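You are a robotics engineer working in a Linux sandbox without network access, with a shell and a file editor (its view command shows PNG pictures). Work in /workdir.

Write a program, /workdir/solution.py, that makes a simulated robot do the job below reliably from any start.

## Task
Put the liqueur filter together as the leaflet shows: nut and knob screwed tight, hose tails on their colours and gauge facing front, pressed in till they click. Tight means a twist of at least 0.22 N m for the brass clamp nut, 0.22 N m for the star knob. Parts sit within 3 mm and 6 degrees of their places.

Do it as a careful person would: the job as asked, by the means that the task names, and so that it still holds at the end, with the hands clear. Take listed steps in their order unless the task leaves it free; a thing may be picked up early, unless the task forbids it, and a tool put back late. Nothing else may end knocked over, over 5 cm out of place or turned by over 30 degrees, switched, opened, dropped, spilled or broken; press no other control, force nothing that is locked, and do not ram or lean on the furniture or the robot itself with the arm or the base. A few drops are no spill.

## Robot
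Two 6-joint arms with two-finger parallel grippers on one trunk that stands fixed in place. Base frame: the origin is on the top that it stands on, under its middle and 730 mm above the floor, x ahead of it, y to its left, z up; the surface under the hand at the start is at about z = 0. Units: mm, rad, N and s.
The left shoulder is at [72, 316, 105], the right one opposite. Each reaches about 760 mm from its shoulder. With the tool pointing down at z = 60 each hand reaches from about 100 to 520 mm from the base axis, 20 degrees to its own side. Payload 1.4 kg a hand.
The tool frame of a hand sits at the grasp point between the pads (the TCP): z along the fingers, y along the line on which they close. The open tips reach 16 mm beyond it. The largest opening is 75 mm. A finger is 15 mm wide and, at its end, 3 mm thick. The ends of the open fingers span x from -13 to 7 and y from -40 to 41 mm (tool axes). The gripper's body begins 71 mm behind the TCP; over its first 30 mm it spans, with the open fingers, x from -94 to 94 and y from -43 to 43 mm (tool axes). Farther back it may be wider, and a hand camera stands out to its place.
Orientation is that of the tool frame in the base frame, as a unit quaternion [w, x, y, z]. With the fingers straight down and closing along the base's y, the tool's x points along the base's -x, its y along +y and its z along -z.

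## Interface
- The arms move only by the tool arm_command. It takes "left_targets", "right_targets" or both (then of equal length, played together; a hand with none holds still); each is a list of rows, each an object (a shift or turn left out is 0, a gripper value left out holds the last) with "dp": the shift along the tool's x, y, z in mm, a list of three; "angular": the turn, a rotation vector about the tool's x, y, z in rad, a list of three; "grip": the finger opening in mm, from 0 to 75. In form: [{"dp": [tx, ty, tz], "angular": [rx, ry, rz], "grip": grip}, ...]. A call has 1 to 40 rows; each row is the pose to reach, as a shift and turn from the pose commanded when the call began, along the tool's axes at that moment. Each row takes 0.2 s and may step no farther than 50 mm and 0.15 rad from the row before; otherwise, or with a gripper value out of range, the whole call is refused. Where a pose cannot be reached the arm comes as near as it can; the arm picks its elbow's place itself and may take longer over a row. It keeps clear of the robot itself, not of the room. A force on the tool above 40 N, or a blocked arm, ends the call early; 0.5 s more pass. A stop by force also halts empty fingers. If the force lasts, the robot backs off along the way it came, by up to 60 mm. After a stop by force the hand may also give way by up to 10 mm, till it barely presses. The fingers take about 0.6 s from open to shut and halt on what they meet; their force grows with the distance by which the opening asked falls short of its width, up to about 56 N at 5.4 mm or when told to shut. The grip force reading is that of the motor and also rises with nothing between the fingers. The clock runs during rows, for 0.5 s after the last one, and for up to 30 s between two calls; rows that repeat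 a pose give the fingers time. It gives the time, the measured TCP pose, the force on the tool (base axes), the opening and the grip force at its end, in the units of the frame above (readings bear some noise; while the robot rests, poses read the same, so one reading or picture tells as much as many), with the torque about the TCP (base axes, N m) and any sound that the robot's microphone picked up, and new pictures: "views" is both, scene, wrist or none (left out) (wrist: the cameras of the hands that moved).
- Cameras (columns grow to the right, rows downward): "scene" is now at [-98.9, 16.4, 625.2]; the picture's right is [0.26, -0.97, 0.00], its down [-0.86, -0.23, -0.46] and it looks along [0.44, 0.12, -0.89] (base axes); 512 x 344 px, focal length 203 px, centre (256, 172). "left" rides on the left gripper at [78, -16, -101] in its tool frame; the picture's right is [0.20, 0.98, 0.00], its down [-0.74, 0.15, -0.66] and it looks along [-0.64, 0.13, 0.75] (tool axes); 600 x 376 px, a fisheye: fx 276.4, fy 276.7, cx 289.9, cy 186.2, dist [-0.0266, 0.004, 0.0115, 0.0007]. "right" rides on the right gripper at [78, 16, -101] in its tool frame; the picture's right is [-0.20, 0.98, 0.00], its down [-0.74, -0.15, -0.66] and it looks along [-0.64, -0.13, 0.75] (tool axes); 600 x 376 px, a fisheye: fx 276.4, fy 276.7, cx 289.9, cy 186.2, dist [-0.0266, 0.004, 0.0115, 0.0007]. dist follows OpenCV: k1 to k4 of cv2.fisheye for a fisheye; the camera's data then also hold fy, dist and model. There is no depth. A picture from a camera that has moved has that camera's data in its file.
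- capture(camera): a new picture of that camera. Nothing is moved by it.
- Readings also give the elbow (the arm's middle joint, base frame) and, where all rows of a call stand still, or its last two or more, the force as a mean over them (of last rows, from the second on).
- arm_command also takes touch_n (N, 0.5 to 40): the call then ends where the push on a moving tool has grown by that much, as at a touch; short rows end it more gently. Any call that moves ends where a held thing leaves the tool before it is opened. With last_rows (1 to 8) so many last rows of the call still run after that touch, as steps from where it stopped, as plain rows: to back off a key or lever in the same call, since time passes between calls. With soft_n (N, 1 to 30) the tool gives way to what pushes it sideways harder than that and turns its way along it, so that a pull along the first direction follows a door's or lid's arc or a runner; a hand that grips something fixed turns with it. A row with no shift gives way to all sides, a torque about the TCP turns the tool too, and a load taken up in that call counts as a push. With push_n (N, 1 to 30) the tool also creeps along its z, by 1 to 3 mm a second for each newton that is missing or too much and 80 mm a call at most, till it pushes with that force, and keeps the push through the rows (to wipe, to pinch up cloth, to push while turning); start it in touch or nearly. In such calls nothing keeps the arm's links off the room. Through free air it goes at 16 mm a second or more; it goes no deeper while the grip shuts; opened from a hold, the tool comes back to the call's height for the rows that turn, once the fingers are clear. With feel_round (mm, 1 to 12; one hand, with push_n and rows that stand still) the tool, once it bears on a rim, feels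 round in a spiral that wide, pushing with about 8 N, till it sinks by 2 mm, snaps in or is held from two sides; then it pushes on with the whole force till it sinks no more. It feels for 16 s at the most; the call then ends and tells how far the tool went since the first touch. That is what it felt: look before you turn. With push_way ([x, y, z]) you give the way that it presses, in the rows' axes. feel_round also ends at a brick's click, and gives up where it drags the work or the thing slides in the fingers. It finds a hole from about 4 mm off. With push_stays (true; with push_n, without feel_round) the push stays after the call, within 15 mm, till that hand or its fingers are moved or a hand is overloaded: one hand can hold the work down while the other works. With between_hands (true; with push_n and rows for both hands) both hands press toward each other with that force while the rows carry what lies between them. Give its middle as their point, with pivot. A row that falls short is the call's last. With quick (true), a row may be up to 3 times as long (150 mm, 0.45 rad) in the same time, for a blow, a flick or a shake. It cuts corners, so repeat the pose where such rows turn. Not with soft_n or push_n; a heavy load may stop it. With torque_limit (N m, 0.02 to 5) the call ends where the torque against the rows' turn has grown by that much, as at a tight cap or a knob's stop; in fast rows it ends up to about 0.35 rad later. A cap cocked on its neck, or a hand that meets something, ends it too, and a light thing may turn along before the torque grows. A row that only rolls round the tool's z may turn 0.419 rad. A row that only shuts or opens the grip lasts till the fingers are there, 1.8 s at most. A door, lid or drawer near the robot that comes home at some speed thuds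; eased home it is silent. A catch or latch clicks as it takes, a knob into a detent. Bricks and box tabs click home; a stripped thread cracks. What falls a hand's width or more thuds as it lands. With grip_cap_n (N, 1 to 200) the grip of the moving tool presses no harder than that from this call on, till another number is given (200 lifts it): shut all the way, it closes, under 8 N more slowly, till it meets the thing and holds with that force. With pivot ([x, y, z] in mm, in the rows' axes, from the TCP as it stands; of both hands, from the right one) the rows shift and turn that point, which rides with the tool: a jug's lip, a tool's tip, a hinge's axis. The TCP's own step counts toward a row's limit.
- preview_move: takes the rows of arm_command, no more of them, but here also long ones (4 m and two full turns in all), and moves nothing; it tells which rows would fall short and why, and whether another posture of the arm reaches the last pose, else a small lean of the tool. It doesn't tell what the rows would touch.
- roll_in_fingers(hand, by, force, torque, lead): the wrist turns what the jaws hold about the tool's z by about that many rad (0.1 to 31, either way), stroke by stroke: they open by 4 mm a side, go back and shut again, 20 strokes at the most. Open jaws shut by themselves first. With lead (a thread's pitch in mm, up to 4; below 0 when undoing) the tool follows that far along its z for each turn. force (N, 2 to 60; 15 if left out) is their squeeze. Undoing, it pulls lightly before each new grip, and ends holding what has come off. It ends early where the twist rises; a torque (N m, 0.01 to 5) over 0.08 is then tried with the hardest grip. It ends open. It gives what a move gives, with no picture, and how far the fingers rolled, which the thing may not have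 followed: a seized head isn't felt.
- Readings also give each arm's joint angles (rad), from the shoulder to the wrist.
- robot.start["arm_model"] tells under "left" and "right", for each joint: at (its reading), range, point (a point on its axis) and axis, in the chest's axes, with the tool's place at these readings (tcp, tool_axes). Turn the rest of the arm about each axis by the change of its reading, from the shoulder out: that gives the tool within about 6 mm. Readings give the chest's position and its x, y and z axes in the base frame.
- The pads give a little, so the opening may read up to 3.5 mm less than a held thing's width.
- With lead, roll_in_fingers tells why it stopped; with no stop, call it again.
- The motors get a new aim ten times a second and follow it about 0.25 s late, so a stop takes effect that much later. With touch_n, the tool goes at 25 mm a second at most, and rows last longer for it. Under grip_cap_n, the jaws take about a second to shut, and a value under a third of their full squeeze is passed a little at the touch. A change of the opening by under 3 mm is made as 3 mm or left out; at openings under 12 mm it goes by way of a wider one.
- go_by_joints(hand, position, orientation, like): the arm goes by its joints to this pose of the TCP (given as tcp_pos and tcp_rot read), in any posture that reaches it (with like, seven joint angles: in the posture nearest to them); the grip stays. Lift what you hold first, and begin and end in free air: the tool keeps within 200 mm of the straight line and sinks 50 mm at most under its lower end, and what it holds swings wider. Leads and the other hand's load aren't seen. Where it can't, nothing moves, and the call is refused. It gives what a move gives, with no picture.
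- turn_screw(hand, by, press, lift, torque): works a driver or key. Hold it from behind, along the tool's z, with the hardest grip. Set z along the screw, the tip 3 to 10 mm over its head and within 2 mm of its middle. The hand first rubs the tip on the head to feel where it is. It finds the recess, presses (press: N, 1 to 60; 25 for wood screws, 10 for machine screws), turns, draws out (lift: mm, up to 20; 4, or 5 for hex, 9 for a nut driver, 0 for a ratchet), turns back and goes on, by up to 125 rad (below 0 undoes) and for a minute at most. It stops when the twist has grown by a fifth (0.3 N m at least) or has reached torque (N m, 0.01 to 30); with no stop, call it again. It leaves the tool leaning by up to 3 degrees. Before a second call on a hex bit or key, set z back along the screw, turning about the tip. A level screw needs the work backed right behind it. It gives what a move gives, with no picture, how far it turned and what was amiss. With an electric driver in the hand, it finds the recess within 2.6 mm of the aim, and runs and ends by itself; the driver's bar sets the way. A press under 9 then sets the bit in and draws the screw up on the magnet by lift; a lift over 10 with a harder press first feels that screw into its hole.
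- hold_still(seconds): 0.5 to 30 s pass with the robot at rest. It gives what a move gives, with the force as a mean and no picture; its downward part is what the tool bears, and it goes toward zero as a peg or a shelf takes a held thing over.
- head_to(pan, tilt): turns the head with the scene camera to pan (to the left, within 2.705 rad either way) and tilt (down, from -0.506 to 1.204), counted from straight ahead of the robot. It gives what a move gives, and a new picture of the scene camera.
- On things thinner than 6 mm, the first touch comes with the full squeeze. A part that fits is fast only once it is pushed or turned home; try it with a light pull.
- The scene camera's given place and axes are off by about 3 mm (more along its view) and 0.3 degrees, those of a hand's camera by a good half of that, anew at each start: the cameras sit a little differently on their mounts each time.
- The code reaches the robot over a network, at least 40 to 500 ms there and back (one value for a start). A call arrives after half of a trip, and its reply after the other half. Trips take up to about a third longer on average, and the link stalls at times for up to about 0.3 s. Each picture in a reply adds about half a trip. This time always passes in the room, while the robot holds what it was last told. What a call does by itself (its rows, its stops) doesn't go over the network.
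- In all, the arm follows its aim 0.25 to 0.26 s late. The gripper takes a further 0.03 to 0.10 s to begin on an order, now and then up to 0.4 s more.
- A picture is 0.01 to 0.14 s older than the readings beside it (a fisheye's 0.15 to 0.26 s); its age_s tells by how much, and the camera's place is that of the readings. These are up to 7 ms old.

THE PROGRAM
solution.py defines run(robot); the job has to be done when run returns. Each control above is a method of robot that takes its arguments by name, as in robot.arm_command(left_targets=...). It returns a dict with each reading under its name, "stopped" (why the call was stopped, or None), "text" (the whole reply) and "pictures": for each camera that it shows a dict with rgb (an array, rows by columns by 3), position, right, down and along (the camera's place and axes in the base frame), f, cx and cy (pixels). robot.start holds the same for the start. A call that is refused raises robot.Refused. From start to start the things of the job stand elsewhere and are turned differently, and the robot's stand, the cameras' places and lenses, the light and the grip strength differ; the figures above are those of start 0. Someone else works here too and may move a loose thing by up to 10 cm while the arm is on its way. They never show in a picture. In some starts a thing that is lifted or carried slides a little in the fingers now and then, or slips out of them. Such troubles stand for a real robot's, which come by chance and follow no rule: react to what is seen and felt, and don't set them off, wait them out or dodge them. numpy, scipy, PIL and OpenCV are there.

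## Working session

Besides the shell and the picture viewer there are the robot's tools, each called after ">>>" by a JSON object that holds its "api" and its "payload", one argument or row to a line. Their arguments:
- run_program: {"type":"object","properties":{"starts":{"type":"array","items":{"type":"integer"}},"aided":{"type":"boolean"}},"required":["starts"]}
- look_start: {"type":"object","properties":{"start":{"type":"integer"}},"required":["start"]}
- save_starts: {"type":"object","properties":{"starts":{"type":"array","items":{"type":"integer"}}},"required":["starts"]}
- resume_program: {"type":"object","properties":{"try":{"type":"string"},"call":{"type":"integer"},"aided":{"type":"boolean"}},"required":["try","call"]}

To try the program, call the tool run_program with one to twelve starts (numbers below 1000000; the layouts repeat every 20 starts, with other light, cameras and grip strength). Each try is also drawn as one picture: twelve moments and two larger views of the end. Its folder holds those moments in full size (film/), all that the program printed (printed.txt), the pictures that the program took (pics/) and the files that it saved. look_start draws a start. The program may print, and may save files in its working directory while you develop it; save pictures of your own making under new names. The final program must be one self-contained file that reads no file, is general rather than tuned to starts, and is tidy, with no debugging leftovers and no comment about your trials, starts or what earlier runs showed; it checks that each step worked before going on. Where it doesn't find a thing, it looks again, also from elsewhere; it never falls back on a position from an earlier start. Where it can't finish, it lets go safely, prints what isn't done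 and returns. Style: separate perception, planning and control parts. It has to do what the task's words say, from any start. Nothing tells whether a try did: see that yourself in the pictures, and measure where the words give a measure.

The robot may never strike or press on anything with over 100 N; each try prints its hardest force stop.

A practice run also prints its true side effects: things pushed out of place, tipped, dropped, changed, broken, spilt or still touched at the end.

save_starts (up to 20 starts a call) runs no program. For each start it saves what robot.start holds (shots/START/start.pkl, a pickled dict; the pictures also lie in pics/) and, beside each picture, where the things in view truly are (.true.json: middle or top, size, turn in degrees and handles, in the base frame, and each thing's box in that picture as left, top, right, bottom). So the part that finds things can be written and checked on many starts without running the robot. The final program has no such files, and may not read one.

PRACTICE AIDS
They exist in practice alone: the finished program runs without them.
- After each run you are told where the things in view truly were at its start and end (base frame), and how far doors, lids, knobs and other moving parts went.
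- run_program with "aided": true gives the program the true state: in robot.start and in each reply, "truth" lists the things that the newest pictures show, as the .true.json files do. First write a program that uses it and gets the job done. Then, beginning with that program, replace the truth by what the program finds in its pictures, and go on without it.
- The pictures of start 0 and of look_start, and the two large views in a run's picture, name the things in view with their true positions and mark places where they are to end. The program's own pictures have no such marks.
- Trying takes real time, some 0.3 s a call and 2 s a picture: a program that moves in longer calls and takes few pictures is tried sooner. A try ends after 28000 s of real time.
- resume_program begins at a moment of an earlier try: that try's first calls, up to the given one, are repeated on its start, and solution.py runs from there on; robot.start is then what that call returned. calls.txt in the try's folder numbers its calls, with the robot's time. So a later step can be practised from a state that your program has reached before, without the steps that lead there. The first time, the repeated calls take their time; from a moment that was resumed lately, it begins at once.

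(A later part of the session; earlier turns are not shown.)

```bash
cd /workdir && sed -n 305,410p src/d_planning.py
```

```text
@lru_cache(maxsize=None)
def grasps(kind):
    """All the ways to take a part between the pads."""

    def make(point, azimuth, pitch, width, opening, cost, askew=0):
        own = azimuth % (360 if kind is GAUGE else 60 if kind is KNOB else 15)
        R = hand_turn(own, pitch)
        tool = Pose(point - R @ PAD_POINT, R).turned(spin(EY, askew), UP * kind.middle)
        blind = abs(pitch) > 48 and kind not in FITTINGS
        return Grasp(Pose(R=spin(UP, azimuth - own)) @ tool, tool.inv, width, opening, (pitch, own, askew, *point),
                     cost + blind + min(abs(pitch) / 60, 1) ** 2, blind)

    around, pitches = range(0, 360, 15), (-40, -30, -20, -10, 0, 10, 20, 28, 35, 42, 48)
    steep = (-105, -90, -75, -62, -56, -52, -48, *pitches, 55, 59, 62, 75, 90, 105)
    if kind is GAUGE:
        rim = [make(UP * 34, az, p, 44.7, 64, 0.7 * (-55 < p < -15) + 0.3 * bool(askew), askew) for az in (90, 270)
               for p in steep for askew in ((0, -45, -25, 25, 45) if abs(p) > 50 else (0, -15, -8, 8, 15))]
        face = [make(UP * 34, az, p, 18, 40, 1) for az in (0, 180) for p in steep]
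        return rim + face
    if kind is SEAL:
        return [make(vec(0, 37.6 * side, z), az, p, 7.7, 26, cost)
                for z, cost in ((7.5, 0), (6, 1)) for az in around for side in (1, -1) for p in pitches]
    heights, width, opening = {DISC: ((8.5,), 57.6, 75), PAD: ((3, 4.4, 6), 58, 75), NUT: ((9,), 36.9, 58),
                               KNOB: ((14, 19), 39.5, 60), BOWL: ((95,), 27, 52)}.get(kind, ((9.5,), 24, 44))
    barbs = [make(UP * 28, az, p, 11.5, 28, 1.5) for az in (0, 180) for p in steep if abs(p) > 50 and kind in FITTINGS]
    overturned = (-140, -125, 125, 140) * (kind is KNOB)
    return barbs + [make(UP * z, az, p, width, opening, 0.5 * i)
                    for i, z in enumerate(heights) for az in around for p in steep + overturned]


def centred(tool, pose, grasp):
    """The pose in the tool frame that a part takes once the closing pads have centred and squared it."""
    held = tool.inv @ pose @ grasp.tool @ grasp.held
    return Pose(held.p * [1, 0, 1] + grasp.held.p * EY, grasp.held.R)


@dataclass(eq=False)
class Goal:
    """Where a part is to go.

    The seats are the poses that will do, on the base or else on the table. The part comes straight
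    down from the entry height, may be let go up to the drop height, and is turned by the twist or
    pressed with the force. A faced part is held so that the camera sees its front or its back. The
    fingers have to stay above the bed.
    """

    seats: list
    entry: float
    drop: float = 0.0
    twist: float = 0.0
    force: float = 0.0
    on_base: bool = True
    faced: bool = False
    bed: float = 0.0


@dataclass
class Placing:
    seat: Pose
    release: float
    cost: float


@dataclass
class Transfer:
    arm: object
    part: Part
    grasp: Grasp
    goal: Goal
    cost: float


def cheapest(options):
    return min((option for option in options if option), key=lambda option: option.cost, default=None)


def opened(width):
    """The opening at which a held part is let go."""
    return min(width + 12, 75)


def placing(space, held, width, goal):
    """The best way to bring a part, held at a pose in the tool frame, to its goal; or None."""
    arm, opening, options = space.arm, opened(width), []
    if goal.faced and abs(unit(held.inv(arm.mount.p) - UP * GAUGE.middle)[1]) < 0.35 - 0.1 * space.slack:
        return None
    for seat in goal.seats:
        at = space.world.base @ seat if goal.on_base else seat
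        tool = at @ held.inv
        tools = [tool.shifted(UP * goal.entry), tool.shifted(UP * goal.drop)]
        tools += [tools[1].turned(spin(UP, -goal.twist), at.p)] * bool(goal.twist)
        postures = [space.joints(pose) for pose in tools]
        if all(q is not None for q in postures):
            give = arm.give(postures[1], -UP * goal.force * (1 - 0.3 * space.slack))
            if not goal.force or arm.room(postures[1] + give) > 0 and space.self_gap(postures[1] + give, width) > 0:
                cost = max(posture_cost(arm, q) for q in postures) + (norm(give) / 0.21) ** 2
                options.append((cost, seat, tool, postures[0]))
    best = None
    for cost, seat, tool, above in sorted(options, key=lambda option: option[0]):
        if best and cost > best.cost:
            break
        release, least = None, space.gap(above, opening)
        for z in np.linspace(goal.drop, 0, int(goal.drop / 3) + 1):
            lowered = tool.shifted(UP * z)
```

```bash
cd /workdir && cat src/g_job.py
```

```text
from f_scout import *
# ======================================================================================
# The job
# ======================================================================================


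class Job(Scout):
    """The leaflet's steps, each with its checks and its retries."""

    TRIES, TWIST = 9, 0.45
    ASIDES = (0, 1.8, -1.8, 0, 3.2, -3.2)

    def __init__(self, robot):
        super().__init__(robot)
        self.shunned, self.last_seen = [], {}

    # ---------------------------------------------------------------- getting ready

    def bring_base(self):
        """Slides the base by its sleeve to where the hands can work on it from above."""
        world = self.world
        for _ in range(5):
            shift, gain = base_shift(world, self.arms)
            note("spot", world.base.p, world.base.yaw, shift, gain)
            arm, R = haul_grip(world, self.arms, world.base.p + shift)
            if gain < 1.2 or not arm:
                break
            self.park(arm.other)
            ready = arm.joints(sleeve_hold(world.base.p, R).shifted(-R[:, 2] * 80), 0)
            self.see_base(self.look(arm, self.travel(arm, ready, 50)))
            arm.settle(sleeve_hold(world.base.p, R), 1.5)
            arm.squeeze(200)
            arm.haul(sleeve_hold(world.base.p + shift + unit(shift) * 8, R))
            world.move_base(Pose(arm.pose(SLEEVE_POINT), world.base.R))
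            arm.release(60)
            arm.line(arm.pose.shifted(-R[:, 2] * 60 + UP * 60), 25)
            self.park(arm)
            world.move_base(self.locate_base() or world.base)
        self.earlier = self.overview()

    # ---------------------------------------------------------------- taking and putting down

    def grip(self, move):
        """Shuts the fingers on a part, guided by the hand's camera."""
        arm, part, grasp = move.arm, move.part, move.grasp

        def target(back=0.0):
            return part.pose @ grasp.tool @ Pose(-UP * back)

        self.park(arm.other)
        arm.resync()
        self.shunned.append((arm, target()))
        self.see_part(self.look(arm, self.travel(arm, arm.joints(target(APPROACH), 0), grasp.opening)), part, 10)
        self.see_part(self.look(arm, arm.settle(target(26), 3, views="wrist")), part, 6)
        skim = 2.0 * (Space(self.world, arm).over_floor(target(), grasp.opening) < 2)
        arm.line(target().shifted(-UP * skim), 5, dither=True)
        held, arrived = centred(arm.pose, part.pose, grasp), norm(arm.pose.p - target().p) < 7
        note("at", arm.pose.minus(target()) * DEG)
        if arrived:
            arm.squeeze(part.kind.squeeze)
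        note("width", arm.width, arm.reading("grip_force"))
        if not arrived or not -7 < arm.width - grasp.width < 4:
            arm.release(grasp.opening)
            self.withdraw(arm)
            raise self.world.lose(part, "the fingers missed")
        self.world.parts.remove(part)
        arm.load, arm.held_width, arm.taken_from, part.pose = part, arm.width, part.pose, held
        self.shunned.pop()

    def take(self, move):
        arm = move.arm
        self.grip(move)
        reply = arm.line(arm.pose.shifted(UP * 25), 10, rest=1, views="wrist")
        if reply["short"] or not self.see_load(arm, self.look(arm, reply)):
            raise Trouble(f"the {move.part.kind.name} did not come up with the hand")

    def let_go(self, arm, pose, mounted):
        """Opens the hand and takes it away; the load is noted at a pose. Gives the view of it."""
        part = arm.load
        arm.release(opened(arm.held_width + 2))
        part.pose, part.mounted = pose, mounted
        self.world.parts.append(part)
        return self.look(arm, self.withdraw(arm), part)

    def hover(self, arm, pose, height):
        """Brings the load to a little more than a height over a pose."""
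        tool = pose.shifted(UP * height) @ arm.load.pose.inv
        q = arm.joints(tool, -0.02)
        self.park(arm.other)
        return self.travel(arm, None if q is None else raised(arm, q, tool.p[2] + 12))

    def way_to(self, arm, goal):
        """How the load, as it is held, can be brought to a goal; or None."""
        spaces = (Space(self.world, arm, other_parked=True, slack=slack) for slack in (0, 1))
        return next(filter(None, (placing(space, arm.load.pose, arm.held_width, goal) for space in spaces)), None)

    def put_down(self, arm, *goals):
        """Sets the load on the table or stands it in a port: at the first of some goals that it can get to."""
        part = arm.load
        goal, way = next(((goal, way) for goal in goals for way in [self.way_to(arm, goal)] if way), (None, None))
        if not way:
            raise Trouble(f"the {part.kind.name} cannot be put down as it is held")
        if goal.on_base:
            self.enter_port(arm, way.seat, goal.entry)
        else:
            self.see_load(arm, self.look(arm, self.hover(arm, way.seat, goal.entry)))
            arm.settle(way.seat.shifted(UP * (way.release + 12)) @ part.pose.inv, 2)
            arm.carry(way.seat.shifted(UP * (way.release - 2)), 3, dither=True)
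        self.see_part(self.let_go(arm, arm.pose @ part.pose, False), part, 8)
        if goal.on_base:
            part.pose = Pose(self.world.base(way.seat.p + UP * LOOSE_IN_PORT), spin(UP, part.pose.yaw))
        part.pose = squared(part.kind, part.pose)

    def refuges(self, arm):
        """The goals at which a hand can get rid of its load, the best first."""
        world, part = self.world, arm.load
        goals = [stand_goal(world, part)] * (part.kind in FITTINGS)
        as_held = [arm.taken_from.R, (arm.pose @ part.pose).R, hand_turn(0, 10) @ part.pose.R]
        for lies, drop in ((part.kind.lies, 9), (as_held, 24)):
            goals.append(Goal(table_seats(world, [arm], part, lies), 40, drop, on_base=False))
        return goals

    def next_move(self, kind, goal):
        """Finds a part of a kind and plans its next move toward a goal."""
        world = self.world
        if kind in self.last_seen or not world.loose(kind):
            self.search(kind, self.last_seen.pop(kind, None))
        if not world.loose(kind):
            raise Trouble(f"the {kind.name} is nowhere to be seen")
        planners = (Planner(world, self.arms, self.shunned, slack) for slack in (0, 0.6))
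        move = next(filter(None, (planner.next_move(world.loose(kind), goal) for planner in planners)), None)
        if not move:
            raise world.lose(world.loose(kind)[0], "no hand can take")
        note("plan", kind.name, move.part.middle, move.arm.hand, move.cost, move.grasp.family, move.grasp.opening, "direct" if move.goal is goal else "stand" if move.goal.on_base else "table")
        return move

    def fetch(self, kind, goal):
        """Gets a part into a hand so that it can go to its goal. Gives the arm and the way."""
        for _ in range(6):
            for arm in self.arms:
                if arm.load:
                    way = arm.load.kind is kind and self.way_to(arm, goal)
                    if way:
                        return arm, way
                    self.put_down(arm, *self.refuges(arm))
            move = self.next_move(kind, goal)
            self.take(move)
            if move.goal is not goal:
                self.put_down(move.arm, move.goal, *self.refuges(move.arm))
        raise Trouble(f"no grasp of the {kind.name} would do")

    def line_up(self, arm, seat, height, reply=None, aside=0.0, tolerance=1.0):
        """Steers the load by sight to a height over a seat on the base; gives the seat as last seen.

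        The camera is least sure of how far away the seat is, so a new try aims a little nearer or farther.
        """
        def aimed(reply):
            seen = self.aim(arm, reply, seat)
            return seen.shifted(unit(flat(seen.p - arm.pose(arm.mount.p))) * aside)

        load, seen = arm.load, aimed(reply)
        for _ in range(4):
            reply = arm.settle(seen.shifted(UP * height) @ load.pose.inv, tries=1, views="wrist")
            if reply["short"]:
                raise Trouble(f"the hand with the {load.kind.name} was stopped")
            seen = aimed(reply)
            off = (arm.pose @ load.pose).minus(seen.shifted(UP * height))
            note("off", off * DEG)
            if norm(off[:2]) < tolerance and abs(off[2]) < 2.5 and norm(off[3:]) < 0.04:
                break
        return seen

    # ---------------------------------------------------------------- the steps

    def stack(self, kind, height, drop=0):
        """Lets a part down over the rod. Discs and pads are let go as soon as they are on the sleeve."""
        world, goal = self.world, stack_goal(kind, height) if kind in STACK else rod_goal(height, drop)
        if kind in self.last_seen and self.find_on_rod(kind, height):
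            return
        hanging = [part for part in world.loose(kind) if world.on_rod(part.pose)]
        arm = self.unhook(hanging[0], goal) if hanging else self.thread_on(*self.fetch(kind, goal), goal.entry)
        part = arm.load
        if not self.is_seated(self.let_go(arm, world.base @ Pose(UP * height), True), part):
            raise world.lose(part, "the rod does not show")

    def thread_on(self, arm, way, entry):
        """Takes the load down along the rod. The seal and the bowl are wide enough to be lined up on the way."""
        kind = arm.load.kind
        reply, heights = self.hover(arm, self.world.base @ way.seat, entry), {SEAL: (42,), BOWL: (74, 42)}.get(kind, ())
        if heights:
            seat = self.aim(arm, reply, way.seat)
            arm.settle(seat.shifted(UP * entry) @ arm.load.pose.inv, 3)
            for height in heights:
                reply = arm.carry(seat.shifted(UP * height), 8, dither=True, views="wrist")
                seat = self.line_up(arm, way.seat, height, reply, tolerance=1.2 if height == heights[-1] else 2.5)
        else:
            seat = self.line_up(arm, way.seat, entry, reply, tolerance=1.0 if kind is NUT else 1.6)
            below = seat.shifted(UP * (entry - 22))
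            if not self.has_sunk(arm, arm.carry(below, 5, dither=True, views="wrist"), below):
                raise Trouble(f"the {kind.name} caught on the rod's end")
        if kind in LEDGES:
            self.pass_ledge(arm, seat, way.seat.p[2])
        if kind not in STACK:
            arm.line(seat.shifted(UP * way.release) @ arm.load.pose.inv, 5, dither=True)
        return arm

    def has_sunk(self, arm, reply, place):
        """Whether the camera shows that the load's bore has got down to a place on all sides."""
        part = arm.load
        if reply["short"] or not self.see_load(arm, self.look(arm, reply)):
            raise Trouble(f"the {part.kind.name} has slid in the hand")
        pose = arm.pose @ part.pose
        note("down", place.p[2], pose.p[2] - place.p[2], pose.tilt, arm.reading("ft_force"))
        return pose.p[2] + 9 * norm(pose.axis[:2]) - place.p[2] < 4.5

    def pass_ledge(self, arm, seat, height):
        """Stirs the load down toward a height, past the ledge on which its bore may catch.

        A part that has caught is lifted and levelled. The next try aims toward the side that was
        held up or, if it has stayed level, a little nearer to the camera or farther from it.
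        Where the seat lies just below the ledge, only a lean tells that the part has caught.
        """
        part, shift, ledge = arm.load, np.zeros(3), LEDGES[arm.load.kind]
        high, low = (Pose(flat(seat.p) + UP * z, seat.R) for z in (ledge + 4, max(ledge - 7, height - 2)))
        for aside in (3, -3, 0):
            arm.carry(high.shifted(shift), 5, dither=True)
            sink = high.p[2] - low.p[2] - 1
            reply = arm.stir(low.shifted(shift) @ part.pose.inv, 6 if part.kind is BOWL else 4, sink, views="wrist")
            sunk, lean = self.has_sunk(arm, reply, low), flat((arm.pose @ part.pose).axis)
            if sunk or height > ledge - 4.5 and norm(lean) < 0.06:
                return
            shift = -1.5 * unit(lean) if norm(lean) > 0.06 else aside * cross(UP, arm.pose.R[:, 1])
        raise Trouble(f"the {part.kind.name} caught on the rod")

    def unhook(self, part, goal):
        """Grips a part that hangs on the rod and takes it further down. Gives the arm."""
        move = Planner(self.world, self.arms, self.shunned, 0.6).direct(part, goal)
        if not move:
            raise Trouble(f"no hand can free the {part.kind.name} on the rod")
        level = swing(part.pose.axis, UP) @ part.pose.R
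        self.grip(move)
        self.pass_ledge(move.arm, Pose(self.world.base.p, level), goal.seats[0].p[2])
        return move.arm

    def find_on_rod(self, kind, height):
        """Tells whether a missing part has come to rest at its place; takes note if it hangs higher on the rod."""
        world = self.world
        part = Part(kind, world.base @ Pose(UP * height), True)
        if norm(flat(self.last_seen[kind] - part.pose.p)) > 70:
            return False
        views = self.look_at(world.base.p, (-12, 12))
        if not views or not all([self.is_seated(view, part) for view in views]):
            part = find_hanging(views, kind, world.base) if kind in STACK else None
            if not part:
                return False
        world.parts.append(part)
        del self.last_seen[kind]
        return part.mounted

    def start_knob(self):
        """Sets the knob on the rod's end and turns it until its thread holds."""
        goal = rod_goal(KNOB_SEAT, THREAD_TRAVEL, 70)
        arm, way = self.fetch(KNOB, goal)
        reply = self.hover(arm, self.world.base @ way.seat, goal.entry)
        for aside in self.ASIDES:
            seat, reply = self.line_up(arm, way.seat, goal.entry, reply, aside, 0.8), None
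            arm.carry(seat.shifted(UP * 4), 1.5, dither=True)
            start, middle = arm.pose, arm.pose(arm.load.pose.p)
            note("knob at", middle - seat.p)
            path = [arm.joints(start.turned(spin(UP, -angle), middle), -0.04) for angle in range(5, 71, 5)]
            arm.follow([arm.q] + [q for q in path if q is not None], 30, push=-UP * 6)
            if not arm.gives_to_pull(6):
                self.let_go(arm, self.world.base @ Pose(UP * (KNOB_SEAT + THREAD_TRAVEL)), True)
                return
            arm.line(arm.pose.shifted(UP * 6), 5)
        raise Trouble("the knob's thread did not take")

    def tighten(self, kind, seat, height, depth):
        """Screws a part down stroke by stroke, held at a height and so deep between the pads, till it is tight."""
        world, part = self.world, self.world.mounted(kind)[0]
        strokes = plan_strokes(world, self.arms, world.base(UP * height), depth)
        arm = strokes.arm
        note("strokes", arm.hand, strokes.pitch, strokes.sweep)
        self.park(arm.other)
        ready = raised(arm, arm.joints(strokes.tool(0), 0), height + 35)
        strokes.point = self.see_base(self.look(arm, self.travel(arm, ready, 58)))(UP * height)
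        arm.settle(strokes.tool(0), 1.0)
        tight = False
        for _ in range(int(3600 / (2 * strokes.sweep))):
            arm.follow(strokes.arc(strokes.sweep), 40)
            arm.squeeze(15)
            if not 30 < arm.width < 44:
                strokes.point = strokes.point + UP * (2 if arm.width > 30 else -2)
                arm.stay(grip=58)
                if abs(strokes.point[2] - height) > 8:
                    break
                continue
            stopped = arm.follow(strokes.arc(-strokes.sweep, strokes.sweep / 90), 30, torque_limit=0.2)["stopped"]
            note("stroke", round(strokes.angle), arm.width, stopped, arm.reading("ft_force"), arm.reading("wrist_torque")[2])
            arm.stay(grip=52)
            tight = bool(stopped) and self.pull_tight(strokes)
            if tight:
                break
        arm.release(58)
        arm.follow(strokes.arc(0), 40)
        self.withdraw(arm)
        if not tight:
            raise Trouble(f"the {kind.name} did not get tight")
        part.pose = world.base @ Pose(UP * seat)

    def pull_tight(self, strokes):
        """Turns on in small steps with the hardest grip; tells whether the wanted twist was reached."""
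        arm, half = strokes.arm, min(strokes.sweep, 30)
        arm.follow(strokes.arc(half + 6), 40)
        idle = arm.follow(strokes.arc(half), 10, rest=2)[arm.hand + "_wrist_torque"][2]
        arm.squeeze(200)
        for angle in np.arange(half - 2, -half, -2.0):
            arm.follow([arm.joints(strokes.tool(angle), -0.1)], rest=2)
            twist = arm.reading("wrist_torque")[2] - max(idle, 0)
            note("twist", round(strokes.angle, 1), idle, twist, arm.width)
            if twist > self.TWIST:
                break
        arm.relax()
        arm.stay(grip=52)
        return twist > self.TWIST

    def enter_port(self, arm, seat, entry):
        """Brings the held fitting's spigot into its port. Gives the seat as it was seen."""
        def height():
            return (arm.pose @ arm.load.pose).p[2] - seen.p[2]

        arm.squeeze(200)
        reply = self.hover(arm, self.world.base @ seat, entry)
        for aside in self.ASIDES:
            seen, reply = self.line_up(arm, seat, 17, reply, aside, 0.8), None
            arm.carry(seen.shifted(UP * 3), 1.2, dither=True)
            note("entered", height())
            if height() > 6:
                arm.carry(seen.shifted(UP * 6), 2, push=-UP * 9, rest=2)
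                arm.relax()
                note("pushed", height())
            if height() < 8:
                return seen
            arm.carry(seen.shifted(UP * 19), 4)
        raise Trouble(f"the {arm.load.kind.name} did not enter its port")

    def plug(self, kind):
        """Presses a fitting into its port till it clicks."""
        goal = port_goal(kind)
        arm, way = self.fetch(kind, goal)
        part, clicks = arm.load, self.link.clicks
        seat = self.enter_port(arm, way.seat, goal.entry)
        for force in (6, 12, 17, 22, 27, 31, 35):
            if self.link.clicks == clicks:
                arm.line(seat @ part.pose.inv, 3, push=-UP * force, rest=2)
                note("press", force, (arm.pose @ part.pose).minus(seat) * DEG, arm.reading("ft_force"))
        arm.relax()
        if self.link.clicks == clicks:
            arm.line(arm.pose.shifted(UP * 25), 5)
            raise Trouble(f"the {kind.name} did not click")
        self.is_seated(self.let_go(arm, self.world.base @ way.seat, True), part)

    def steps(self):
        """What is to be done, in the leaflet's order."""
        def step(name, action, *arguments):
            return name, lambda: action(*arguments)

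        steps = [step("find the parts", self.survey), step("draw the base near", self.bring_base),
                 step("lay in the seal", self.stack, SEAL, DECK, 32)]
        for i, (kind, height) in enumerate(zip(STACK, STACK_HEIGHTS)):
            steps.append(step(f"stack {kind.name} {i // 2 + 1}", self.stack, kind, height))
        steps += [step("put on the clamp nut", self.stack, NUT, NUT_SEAT + THREAD_TRAVEL + 2, 6),
                  step("tighten the clamp nut", self.tighten, NUT, NUT_SEAT, NUT_SEAT + 12.5, 8),
                  step("put on the bowl", self.stack, BOWL, BOWL_SEAT, 4),
                  step("start the star knob", self.start_knob),
                  step("tighten the star knob", self.tighten, KNOB, KNOB_SEAT, KNOB_SEAT + 20, -3)]
        return steps + [step(f"press in the {kind.name}", self.plug, kind) for kind in FITTINGS]

    # ---------------------------------------------------------------- when things go wrong

    def free_hand(self, arm):
        """Gets a hand clear. A load is lifted off the rod, and laid down for a new grasp if this one is in doubt."""
        if arm.push.any():
            arm.relax()
        if arm.load and not arm.holds():
            self.last_seen[arm.load.kind] = arm.pose.p
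            arm.release(opened(arm.held_width))
        if arm.load and self.world.on_rod(arm.pose @ arm.load.pose):
            arm.line(arm.pose.shifted(UP * (ROD_TOP + 9 - (arm.pose @ arm.load.pose).p[2])), 10)
        self.park(arm)
        arm.resync()
        arm.mishaps += bool(arm.load)
        if arm.load and (not self.see_load(arm, self.look(arm)) or arm.mishaps == 2):
            self.put_down(arm, *self.refuges(arm)[-2:])
            self.park(arm)

    def recover(self, trouble):
        """Takes note of what was lost, gets the hands clear and checks where the base stands."""
        if isinstance(trouble, Lost):
            self.last_seen[trouble.kind] = trouble.place
        for arm in self.arms:
            self.free_hand(arm)
        base = self.world.base and self.locate_base()
        if base and (norm(base.p - self.world.base.p) > 10 or abs(wrap(base.yaw - self.world.base.yaw)) > 5):
            self.world.move_base(base)

    def attempt(self, name, action):
        """Tries a step until it works; tells whether it did."""
        trouble = None
        for _ in range(self.TRIES):
            try:
                if trouble:
                    self.recover(trouble)
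                action()
                return True
            except Exception as new:
                trouble = new
                print(f"{name}: {trouble}")
                note("TROUBLE", name, trouble if isinstance(trouble, Trouble) else "CRASH " + TB())
        return False

    def finish(self):
        """Sets down whatever is still held and takes the hands clear."""
        for arm in self.arms:
            self.attempt("take the hand clear", lambda: self.free_hand(arm))
        for arm in self.arms:
            self.attempt("set down a part", lambda: arm.load and self.put_down(arm, *self.refuges(arm)))
            self.attempt("take the hand clear", lambda: self.park(arm))

    def work(self):
        """Goes through the steps. Each needs those before it, except that no fitting needs another."""
        steps = self.steps()
        ordered, free = steps[:-len(FITTINGS)], steps[-len(FITTINGS):]
        self.raise_arms()
        done = list(takewhile(lambda step: self.attempt(*step), ordered))
        if done == ordered:
            done += [step for step in free if self.attempt(*step)]
        self.finish()
        undone = [step[0] for step in steps if step not in done]
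        print("Not done: " + ", ".join(undone) if undone else "The filter is put together.")


def run(robot):
    Job(robot).work()
```

```bash
cd /workdir && cat src/b_models.py && cat sub.py
```

```text
from a_geometry import *
# ======================================================================================
# Models of the hand and the parts
# ======================================================================================


PAD_POINT = vec(1.5, 0, 11)


@lru_cache(maxsize=None)
def hand_shape(hand, width):
    """The gripper at an opening in whole mm, with the outline that its own camera sees."""
    shape = Shape(2.0)
    tip = [(7, 0, 16), (7, 2.7, 16), (-4, 0, 15), (-4, 2.7, 15)]
    kink = [(7, 0, -12), (7, 7.5, -12), (-28, 0, -12), (-28, 5, -12)]
    root = [(7, 23, -50), (7, 23, -68), (7, 3, -68), (-84, 3, -62), (-84, 23, -68), (-84, 3, -68)]
    outline = [(7.3, 18.5, -38.5), (7.2, 7.6, -12.1), (7.1, 2.7, 15.9), (6.6, 0.2, 15.4),
               (-4.3, 0, 14.8), (-23.1, 0.5, -6), (-42.2, 1.9, -27.5)]
    for side in (1, -1):
        for points in (tip + kink, kink + root):
            shape.solids.append(Solid((np.array(points) + EY * width / 2) * [1, side, 1]))
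        line = (np.array(outline) + EY * width / 2) * [1, side, 1]
        for a, b in zip(line, line[1:]):
            shape.line(a, b)
    shape.solids.append(Solid(corners((8, -92), (-48, 48), (-63, -200))))
    return shape


@lru_cache(maxsize=None)
def hand_body(hand, width):
    """All of a hand that can meet something: fingers, body, camera and wrist."""
    side = 16 if hand == "right" else -16
    camera = np.vstack([corners((64, 94), (side - 20, side + 20), (-90, -132)), corners((8,), (-25, 25), (-105, -150))])
    body = Shape()
    body.solids = hand_shape(hand, width).solids[:4] + [
        Solid(corners((8, -94), (-45, 45), (-68, -135))), Solid(camera),
        Solid(corners((-5, -120), (-38, 38), (-135, -275)))]
    body.bulk = np.vstack([solid.points for solid in body.solids[4:]])
    tips = [solid.points for solid in body.solids[:4:2]]
    body.soles = np.vstack([body.hull] + [np.linspace(tip[:4], tip[4:], 9).reshape(-1, 3) for tip in tips])
    return body


DECK, BOSS_TOP, SLEEVE_TOP, THREAD_TOP, ROD_TOP = 40.0, 52.1, 97.4, 110.5, 161.0
PORTS = {"blue tail": vec(-80, -24, DECK), "yellow tail": vec(80, -24, DECK), "gauge": vec(-80, 28, DECK)}


def base_shape():
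    shape = Shape().block(114.6, 64.9, 2.8, 13, 6).block(104.9, 49.8, 13, DECK, 4)
    for port in PORTS.values():
        shape.ring(15.15, 0.6, Pose(port)).ring(7.0, 0.6, Pose(port))
    shape.tube(32.4, DECK, BOSS_TOP - 2.2).ring(30.2, BOSS_TOP)
    shape.tube(32.4, BOSS_TOP - 2.2, BOSS_TOP, top_radius=30.2, rings=False)
    return shape.tube(7.9, BOSS_TOP, SLEEVE_TOP).tube(6.1, SLEEVE_TOP, THREAD_TOP).tube(3.9, THREAD_TOP, ROD_TOP)


def knob_shape():
    angles = np.arange(72) * np.pi / 36
    rays = np.c_[np.cos(angles), np.sin(angles), 0 * angles]
    star = rays * (18.8 + 1.2 * np.cos(6 * angles))[:, None]
    along = unit(np.roll(star, -1, 0) - np.roll(star, 1, 0))
    shape = Shape(1.8)
    for inset, z, slopes in ((0, 13.3, (-90, 0)), (0, 24.4, (0, 50)), (2, 26, (50, 90))):
        shape.add(star - inset * rays + UP * z, along, blunt(np.cross(along, UP), slopes))
    shape.solids.append(Solid(np.vstack([0.96 * star[::6] + UP * z for z in (13.3, 25)]), None, "dark"))
    return shape.tube(10.7, 0, 13.3, colour="dark")


def tail_shape(colour):
    shape = Shape(1.5).tube(5, -12, 0).drum(12, 0, 16, 0.8, colour=colour)
    for low in (16, 22.7, 29.4):
        shape.tube(6.2, low, low + 6.6, top_radius=4.5, rings=False)
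    return shape.ring(4.5, 36.6)


def gauge_shape():
    dial = Pose((0, 0, 36.8), spin(EX, 90))
    shape = Shape(1.8).tube(5, -12, 0).prism(circle(9.3, 0, 6)[:, :2], 0, 15.5, colour="gold")
    shape.drum(22.5, -9, 9, 0.7, dial, "dark").ring(19.8, 9.2, dial)
    shape.solids.append(Solid(dial(np.vstack([circle(20.1, 8), circle(20.1, 9.1)])), None, "light"))
    return shape


def bowl_shape():
    shape = Shape(4.0).tube(41, 0, 4.2).tube(37, 4.2, 85, rings=False).ring(37, 85, step=3)
    shape.tube(14, 88, 105, 6, rings=False).ring(14, 88, step=2)
    return shape.ring(14, 105, step=1.2).ring(6, 105, step=1.5)


def lying(height, rolls=(0,), count=16):
    return [Pose(UP * height, spin(UP, yaw) @ spin(EY, 90) @ spin(UP, roll))
            for yaw in np.arange(count) * 360 / count for roll in rolls]


def upright(height=0.0, yaws=(0,)):
    return [Pose(UP * height, spin(UP, yaw)) for yaw in yaws]


@dataclass(eq=False)
class Kind:
    """A sort of part: its shape, the coloured spot by which it is found, and how it may rest."""

    name: str
    shape: Shape
    colours: tuple
    radii: tuple
    middle: float
    rests: list
    count: int = 1
    round: bool = True
    support: float = 0.6
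    squeeze: float = 30.0
    lies: tuple = (np.eye(3),)
    tilts: tuple = ()

    @cached_property
    def falls(self):
        """The poses on the bare table in which it may come to rest after a fall."""
        turns = [spin(UP, yaw) @ spin(EY, tilt) for tilt in self.tilts for yaw in range(0, 360 if tilt < 180 else 60, 15)]
        return [Pose(-UP * (self.shape.hull @ R[2]).min(), R) for R in turns + [rest.R for rest in self.rests]]


@dataclass(eq=False)
class Part:
    """A part and where it is: in the base frame, or in the tool frame while a hand holds it."""

    kind: Kind
    pose: Pose
    mounted: bool = False
    sure: bool = True

    @property
    def middle(self):
        return self.pose(self.kind.shape.ball[0])


BOARD_TOP, RAIL_TOP, RACK_TOP, LOOSE_IN_PORT = 8.0, 16.0, 21.0, 4.0
SIDEWAYS = spin(EY, 90)
TAIL_RESTS = upright(RACK_TOP) + lying(16)
GAUGE_RESTS = upright(RACK_TOP, range(0, 360, 30)) + lying(14, (90, 270)) + lying(20, (45, 135, 225, 315))
GAUGE_RESTS += lying(23, (0, 180))
BOWL_RESTS = upright(6) + [Pose(UP * 6, spin(UP, yaw) @ spin(EY, 10)) for yaw in range(0, 360, 60)]

BASE = base_shape()
DISC_BOARD, BOWL_BOARD = Shape().block(109, 135, 0, BOARD_TOP, 8), Shape().block(135, 130, 0, BOARD_TOP, 8)
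BOARD_FIXTURES = [(Shape().block(15, 90, BOARD_TOP, RACK_TOP - 0.5), Pose((-85, 0, 0)))]
PLATE = Shape().block(36, 100, 0, 10)
PLATES = [(PLATE, Pose((60, y, 0))) for y in (300, -300)]
NECK = Shape(1.0).tube(14, DECK + 93, DECK + 110, 6).tube(3.9, DECK + 110, ROD_TOP)
SEAL = Kind("seal", Shape().tube(41.5, 0, 5, 33.8, colour="red"), ("red",), (32, 43), 3, upright(RAIL_TOP),
            squeeze=10, tilts=(20, 40, 60))
DISC = Kind("drain disc", Shape().tube(28.8, 0, 9.8, 8.8, colour="teal"), ("teal",), (9, 29), 5, upright(5), 4,
            tilts=(22, 45, 68, 90))
PAD = Kind("filter pad", Shape().tube(29, 0, 4, 9, colour="light"), ("white",), (10, 28), 2, upright(RAIL_TOP), 3,
           squeeze=14, tilts=(22, 45, 68))
NUT = Kind("clamp nut", Shape(2.0).tube(18.45, 0, 14, 6.6, colour="gold"), ("gold",), (0, 18), 7, upright(6),
           tilts=(45, 90))
KNOB = Kind("star knob", knob_shape(), ("dark",), (0, 19), 18, upright(6, (0, 15, 30, 45)), round=False,
            tilts=(60, 90, 135, 180))
BOWL = Kind("bowl", bowl_shape(), (), (), 105, BOWL_RESTS, support=0.38, tilts=(93,))
BLUE = Kind("blue tail", tail_shape("blue"), ("blue",), (0, 12), 8, TAIL_RESTS, support=0.52, lies=(SIDEWAYS,))
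YELLOW = Kind("yellow tail", tail_shape("yellow"), ("yellow",), (0, 12), 8, TAIL_RESTS, support=0.52, lies=(SIDEWAYS,))
GAUGE = Kind("gauge", gauge_shape(), ("dark", "white"), (0, 17), 36.8, GAUGE_RESTS, round=False,
             lies=(spin(EX, 90), spin(EX, -90), spin(EY, 69), spin(EY, -69)))
FITTINGS = (GAUGE, BLUE, YELLOW)
KINDS = (SEAL, DISC, PAD, NUT, KNOB, BOWL, BLUE, YELLOW, GAUGE)
def sub(f,a,b,n=1):
    s=open('/workdir/src/'+f).read(); assert s.count(a)>=1,(f,a); open('/workdir/src/'+f,'w').write(s.replace(a,b,n))
def block(f,start,end,new):
    s=open('/workdir/src/'+f).read(); i=s.index(start); j=s.index(end,i+len(start)); open('/workdir/src/'+f,'w').write(s[:i]+new+s[j:])
```

```bash
cd /workdir && grep -n "^def \|^class \|^[A-Z_, ]* = " src/c_vision.py && sed -n '/^def judge/,/^def find_boards/p' src/c_vision.py
```

```text
7:CELL, SPOT_HEIGHT = 4, 20
8:TABLE_X, TABLE_Y, TABLE_REACH = (-100, 540), (-760, 680), 500
12:def table_grid(z, cell):
17:def camera_pose(picture):
22:def spread(across, height, tilt, yaw):
28:class Sighting:
43:class View:
49:    FISHEYE_RADIUS = 292
273:def offsets_around(radius, cell):
279:def peaks(scores, points, apart, least, near, reach, most):
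287:def colour_spots(view, colour, radii, z, near, reach, most):
303:def neck_spots(view, near, reach, most=6):
322:def judge(view, kind, sighting):
330:def facing(views, kind, pose):
337:def plausibility(kind, pose):
342:def refit(view, kind, pose, sigma, reach=6, axes=np.eye(3)):
352:def like(part, pose):
357:def squared(kind, pose):
365:def track(view, part, pose, reach=10, may_lean=True):
378:def track_load(view, load):
396:def along_ray(view, ray, rests, point):
401:def best_fits(view, kind, guesses, reach=3):
417:def find_parts(view, kind, things, near=None, reach=130, rests=None, floor=0.0):
434:def overlaps(kind, pose, things):
445:def changes(before, after):
459:def guesses_after_fall(views, kind, things, base, head, rays):
479:def find_hanging(views, kind, base):
492:def inventory(views, kind, things, count, guesses=(), doubts=()):
523:def find_boards(views, parts):
546:def find_base(view, shape, last=None):
560:                R = spin(UP, heading(yellow - blue))
569:def camera_mount(hand, given, views):
580:def landmarks(views):
595:def ray_misses(eyes, rays):
602:def arm_errors(arms, sightings, base, marks=()):
def judge(view, kind, sighting):
    """Scores a sighting; zero if the edges or the colours do not bear it out."""
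    colour = view.agreement(kind, sighting.pose) if kind.colours else 0.8
    good = sighting.support >= kind.support and colour >= 0.55 and sighting.share >= 0.4
    sighting.score = good * (sighting.support + colour) / 2 * (0.8 + 0.2 * sighting.share)
    return sighting


def facing(views, kind, pose):
    """The pose or, for the gauge, its half turn: whichever has the dial where the pictures show it."""
    flipped = pose @ Pose(R=spin(UP, 180))
    lead = sum(view.agreement(kind, flipped) - view.agreement(kind, pose) for view in views if kind is GAUGE)
    return flipped if lead > 0.15 else pose


def plausibility(kind, pose):
    """Less than one for a part that would hang in the air on its side."""
    return 1.0 if pose.tilt < 20 else float(np.interp(pose(kind.shape.hull)[:, 2].min(), (11, 17), (1, 0.8)))


def refit(view, kind, pose, sigma, reach=6, axes=np.eye(3)):
    """Fits a part that should be close to a pose. A disc is also tried nearer, as its last groove can pass for its rim."""
    guesses = [pose] + [pose.shifted(unit(view.pose.p - pose.p) * 5)] * (kind is DISC)
    starts = [view.slide(kind.shape, guess, reach, 1 if reach < 8 else 2)[1] for guess in guesses]
    fits = [view.fit(kind.shape, start, sigma, (4, 3, 3, 2, 2), pose, axes) for start in starts]
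    seen = max(fits, key=lambda fit: fit.support)
    seen.pose = facing([view], kind, seen.pose)
    return judge(view, kind, seen)


def like(part, pose):
    """The pose, for a round part without the turn about its axis that nobody can see."""
    return Pose(pose.p, swing(part.pose.axis, pose.axis) @ part.pose.R) if part.kind.round else pose


def squared(kind, pose):
    """The pose, for a round part that is not upright turned about its axis so that its y is level."""
    if not kind.round or not 5 < pose.tilt < 175:
        return pose
    across = unit(cross(UP, pose.axis))
    return Pose(pose.p, np.c_[cross(across, pose.axis), across, pose.axis])


def track(view, part, pose, reach=10, may_lean=True):
    """Fits a part that stands or lies near a pose. It counts as upright unless a lean fits clearly better."""
    kind = part.kind
    seen = refit(view, kind, pose, spread(5, 3, 7, 10), reach)
    if seen.pose.tilt < (14 if may_lean else 25):
        erect = seen.pose.turned(swing(seen.pose.axis, UP), seen.pose(kind.shape.ball[0]))
        standing = refit(view, kind, erect, spread(5, 3, 0.2, 10), 3)
        seen = standing if seen.pose.tilt < 7 or standing.support > seen.support - (0.07 if may_lean else 0.25) else seen
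    seen.pose = like(part, seen.pose)
    seen.score *= plausibility(kind, seen.pose)
    return seen


def track_load(view, load):
    """Fits the part in the hand. It counts as unmoved unless a slide fits clearly better.

    A fitting shows so few edges that it has to fit badly before a slide is considered.
    """
    expected = view.tool @ load.pose
    tilt, enough = (1.2, 0.42) if load.kind in FITTINGS else (0.5, 0.72)
    seen = refit(view, load.kind, expected, spread(2.5, 2.5, tilt, 0.8), 5)
    if seen.support < enough:
        pivoted = [expected.turned(spin(view.tool.R[:, 1], angle), view.tool(PAD_POINT)) for angle in range(-42, 43, 6)]
        slid = sorted((view.slide(load.kind.shape, pose, 20) for pose in pivoted), key=lambda trial: -trial[0])
        sigma = np.r_[3, 3, 3, np.radians([2 * tilt, 4, 2 * tilt])]
        fits = [refit(view, load.kind, pose, sigma, 2, view.tool.R) for _, pose in slid[:3]]
        better = [fit for fit in fits if fit.support > seen.support + 0.12 and fit.evidence > 1.1 * seen.evidence]
        seen = max([seen] + better, key=lambda fit: fit.evidence)
    return seen


def along_ray(view, ray, rests, point):
    """Resting poses, each shifted level so that a point of the part lies on a sight ray."""
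    return [rest.shifted(view.at_height(ray, rest(point)[2]) - rest(point)) for rest in rests]


def best_fits(view, kind, guesses, reach=3):
    """The best of some guesses at a part's pose, each of which may be off by a reach in mm."""
    scale = view.focal[0] / norm(guesses[0].p - view.pose.p)
    sigma = spread(8, 4, 6 if len(guesses) < 5 else 12, 12)
    if kind.colours and reach < 8:
        matches = np.array([view.agreement(kind, guess) for guess in guesses])
        guesses = [guesses[i] for i in np.argsort(-matches)[:18] if matches[i] > 0.3]
    slid = sorted((view.slide(kind.shape, guess, int(2 + reach * scale), 1 + int(scale)) for guess in guesses),
                  key=lambda trial: -trial[0])
    spans = (5, 4, 3, 3, 2, 2) if scale > 1 else (3, 2, 2, 2)
    fits = [judge(view, kind, view.fit(kind.shape, pose, sigma, spans)) for _, pose in slid[:4 if reach < 8 else 10]]
    for fit in fits:
        fit.score *= plausibility(kind, fit.pose)
    return sorted((fit for fit in fits if fit.score), key=lambda fit: -fit.score)[:1 if kind.round else 2]


def find_parts(view, kind, things, near=None, reach=130, rests=None, floor=0.0):
    """The parts of a kind that a picture shows apart from the known things, the surest first."""
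    most, z = kind.count + 6, floor + (SPOT_HEIGHT if kind.colours else 110)
    rests = [rest.shifted(UP * floor) for rest in rests or kind.rests]
    if near is not None and kind.colours:
        near = view.at_height(unit(near - view.pose.p), z)
    rays = [ray for colour in kind.colours for ray in colour_spots(view, colour, kind.radii, z, near, reach, most)]
    found = []
    for ray in rays if kind.colours else neck_spots(view, near, reach):
        spot = view.at_height(ray, z)
        if spot[0] < TABLE_REACH and all(shape.distance(at.inv(spot[None]))[0] > 2 for shape, at in things):
            guesses = along_ray(view, ray, rests, UP * kind.middle)
            guesses += along_ray(view, ray, [rest for rest in rests if kind is GAUGE and rest.tilt < 10], UP * 52)
            found += best_fits(view, kind, guesses)
    return sorted((fit for fit in found if not overlaps(kind, fit.pose, things)), key=lambda fit: -fit.score)


def overlaps(kind, pose, things):
    """Whether a part at a pose would take up the room of a known thing."""
    points = pose(kind.shape.skin)
    middle, radius = pose(kind.shape.ball[0]), kind.shape.ball[1]
    for shape, at in things:
        if norm(at(shape.ball[0]) - middle) < shape.ball[1] + radius:
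            if (shape.distance(at.inv(points)) < 1).mean() > 0.2 or norm(flat(at(shape.ball[0]) - middle)) < 18:
                return True
    return False


def changes(before, after):
    """Sight rays to where two views from one place differ, apart from what their outlines cover."""
    lights = [np.log(cv2.GaussianBlur(view.rgb.astype(np.float32), (0, 0), 0.8) + 15) for view in (before, after)]
    changed = (np.abs(lights[1] - lights[0]).max(-1) > 0.12).astype(np.float32)
    for points in before.outlines + after.outlines:
        outline = cv2.convexHull(after.project(points).round().astype(np.int32))
        cv2.fillConvexPoly(changed, outline, 0)
        cv2.polylines(changed, [outline], True, 0, 5)
    blobs = (cv2.GaussianBlur(changed, (0, 0), 2) > 0.4).astype(np.uint8)
    _, _, stats, middles = cv2.connectedComponentsWithStats(blobs)
    rays = [after.rays(middles[i]) for i in 1 + np.argsort(-stats[1:, 4]) if stats[i, 4] > 12]
    return [ray for ray in rays if after.at_height(ray, SPOT_HEIGHT)[0] < TABLE_REACH + 30]


def guesses_after_fall(views, kind, things, base, head, rays):
    """Poses in which a part may have come to rest, also on the base and along some sight rays of the head."""
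    fits = []
    for view in views:
        if kind.colours:
            fits += find_parts(view, kind, things, rests=kind.falls)
            fits += find_parts(view, kind, things, base(UP * DECK), 110, kind.falls, DECK)
        for ray in rays:
            over_base = BASE.distance(base.inv(head.at_height(ray, DECK + 10)[None]))[0] < 20
            for floor in (0, DECK)[:1 + over_base]:
                guesses = along_ray(head, ray, [fall.shifted(UP * floor) for fall in kind.falls], kind.shape.ball[0])
                if view.framed(view.project(guesses[0].p)):
                    fits += [fit for fit in best_fits(view, kind, guesses, 18) if not overlaps(kind, fit.pose, things)]
    if kind in FITTINGS:
        seats = [base @ Pose(port + UP * LOOSE_IN_PORT, spin(UP, yaw)) for port in PORTS.values()
                 for yaw in range(0, 1 if kind.round else 180, 20)]
        fits += [track(view, Part(kind, seat), seat) for view in views for seat in seats if not overlaps(kind, seat, things)]
    return [fit for fit in fits if fit.score]


def find_hanging(views, kind, base):
    """The disc or pad that has caught on one of the rod's shoulders, level or tipped; or None."""
    leans = [(0, 0)] + list(product((14, 28), range(0, 360, 45)))
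    guesses = [base @ Pose(UP * (z - tilt / 6), spin(UP, yaw) @ spin(EY, tilt))
               for z in (SLEEVE_TOP, THREAD_TOP) for tilt, yaw in leans]
    views = [view.hidden_by(BASE, base) for view in views]
    guesses.sort(key=lambda guess: -sum(view.slide(kind.shape, guess, 4, 1)[0] for view in views))
    fits = [refit(view, kind, guess, spread(2, 2, 7, 7), 4) for view in views for guess in guesses[:4]]
    note("hanging", [(round(fit.score, 2), round(fit.support, 2), base.inv(fit.pose.p), round(fit.pose.tilt)) for fit in fits])
    best = max(fits, key=lambda fit: fit.score, default=None)
    return Part(kind, squared(kind, best.pose)) if best and best.score > 0.55 else None


def inventory(views, kind, things, count, guesses=(), doubts=()):
    """Up to so many parts of a kind that several views bear out and that are none of the known things.

    The guesses are tried besides the usual resting poses. Places in doubt count for less.
    """
    proposals = [*guesses, *(fit for view in views for fit in find_parts(view, kind, things))]
    tried, rated = [], []
    for pose in (fit.pose for fit in sorted(proposals, key=lambda fit: -fit.score)):
        middle = pose(kind.shape.ball[0])
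        if any(norm(middle - p) < 12 and between(pose.axis, axis) < 25 for p, axis in tried):
            continue
        tried.append((middle, pose.axis))
        votes = []
        for view in views:
            scale = view.focal[0] / norm(middle - view.pose.p)
            share = view.shows(pose(kind.shape.hull[::5])).mean()
            if scale > 0.5 and share > 0.6:
                votes.append((track(view, Part(kind, pose), pose, 7), (scale * share) ** 2))
        total = sum(weight for _, weight in votes)
        rating = sum(fit.score * weight for fit, weight in votes) / (total + 0.25)
        rating *= 0.7 ** sum(norm(middle - place) < 15 for place in doubts)
        note("rate", kind.name, middle, round(pose.tilt), rating, len(votes))
        if rating > 0.3:
            rated.append((rating, max(votes, key=lambda vote: vote[0].score * vote[1] ** 0.3)[0].pose))
    parts = []
    for rating, pose in sorted(rated, key=lambda option: -option[0]):
        if len(parts) < count and not overlaps(kind, pose, [(kind.shape, part.pose) for part in parts]):
            parts.append(Part(kind, squared(kind, facing(views, kind, pose)), sure=rating > 0.55))
    return parts


def find_boards(views, parts):
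```

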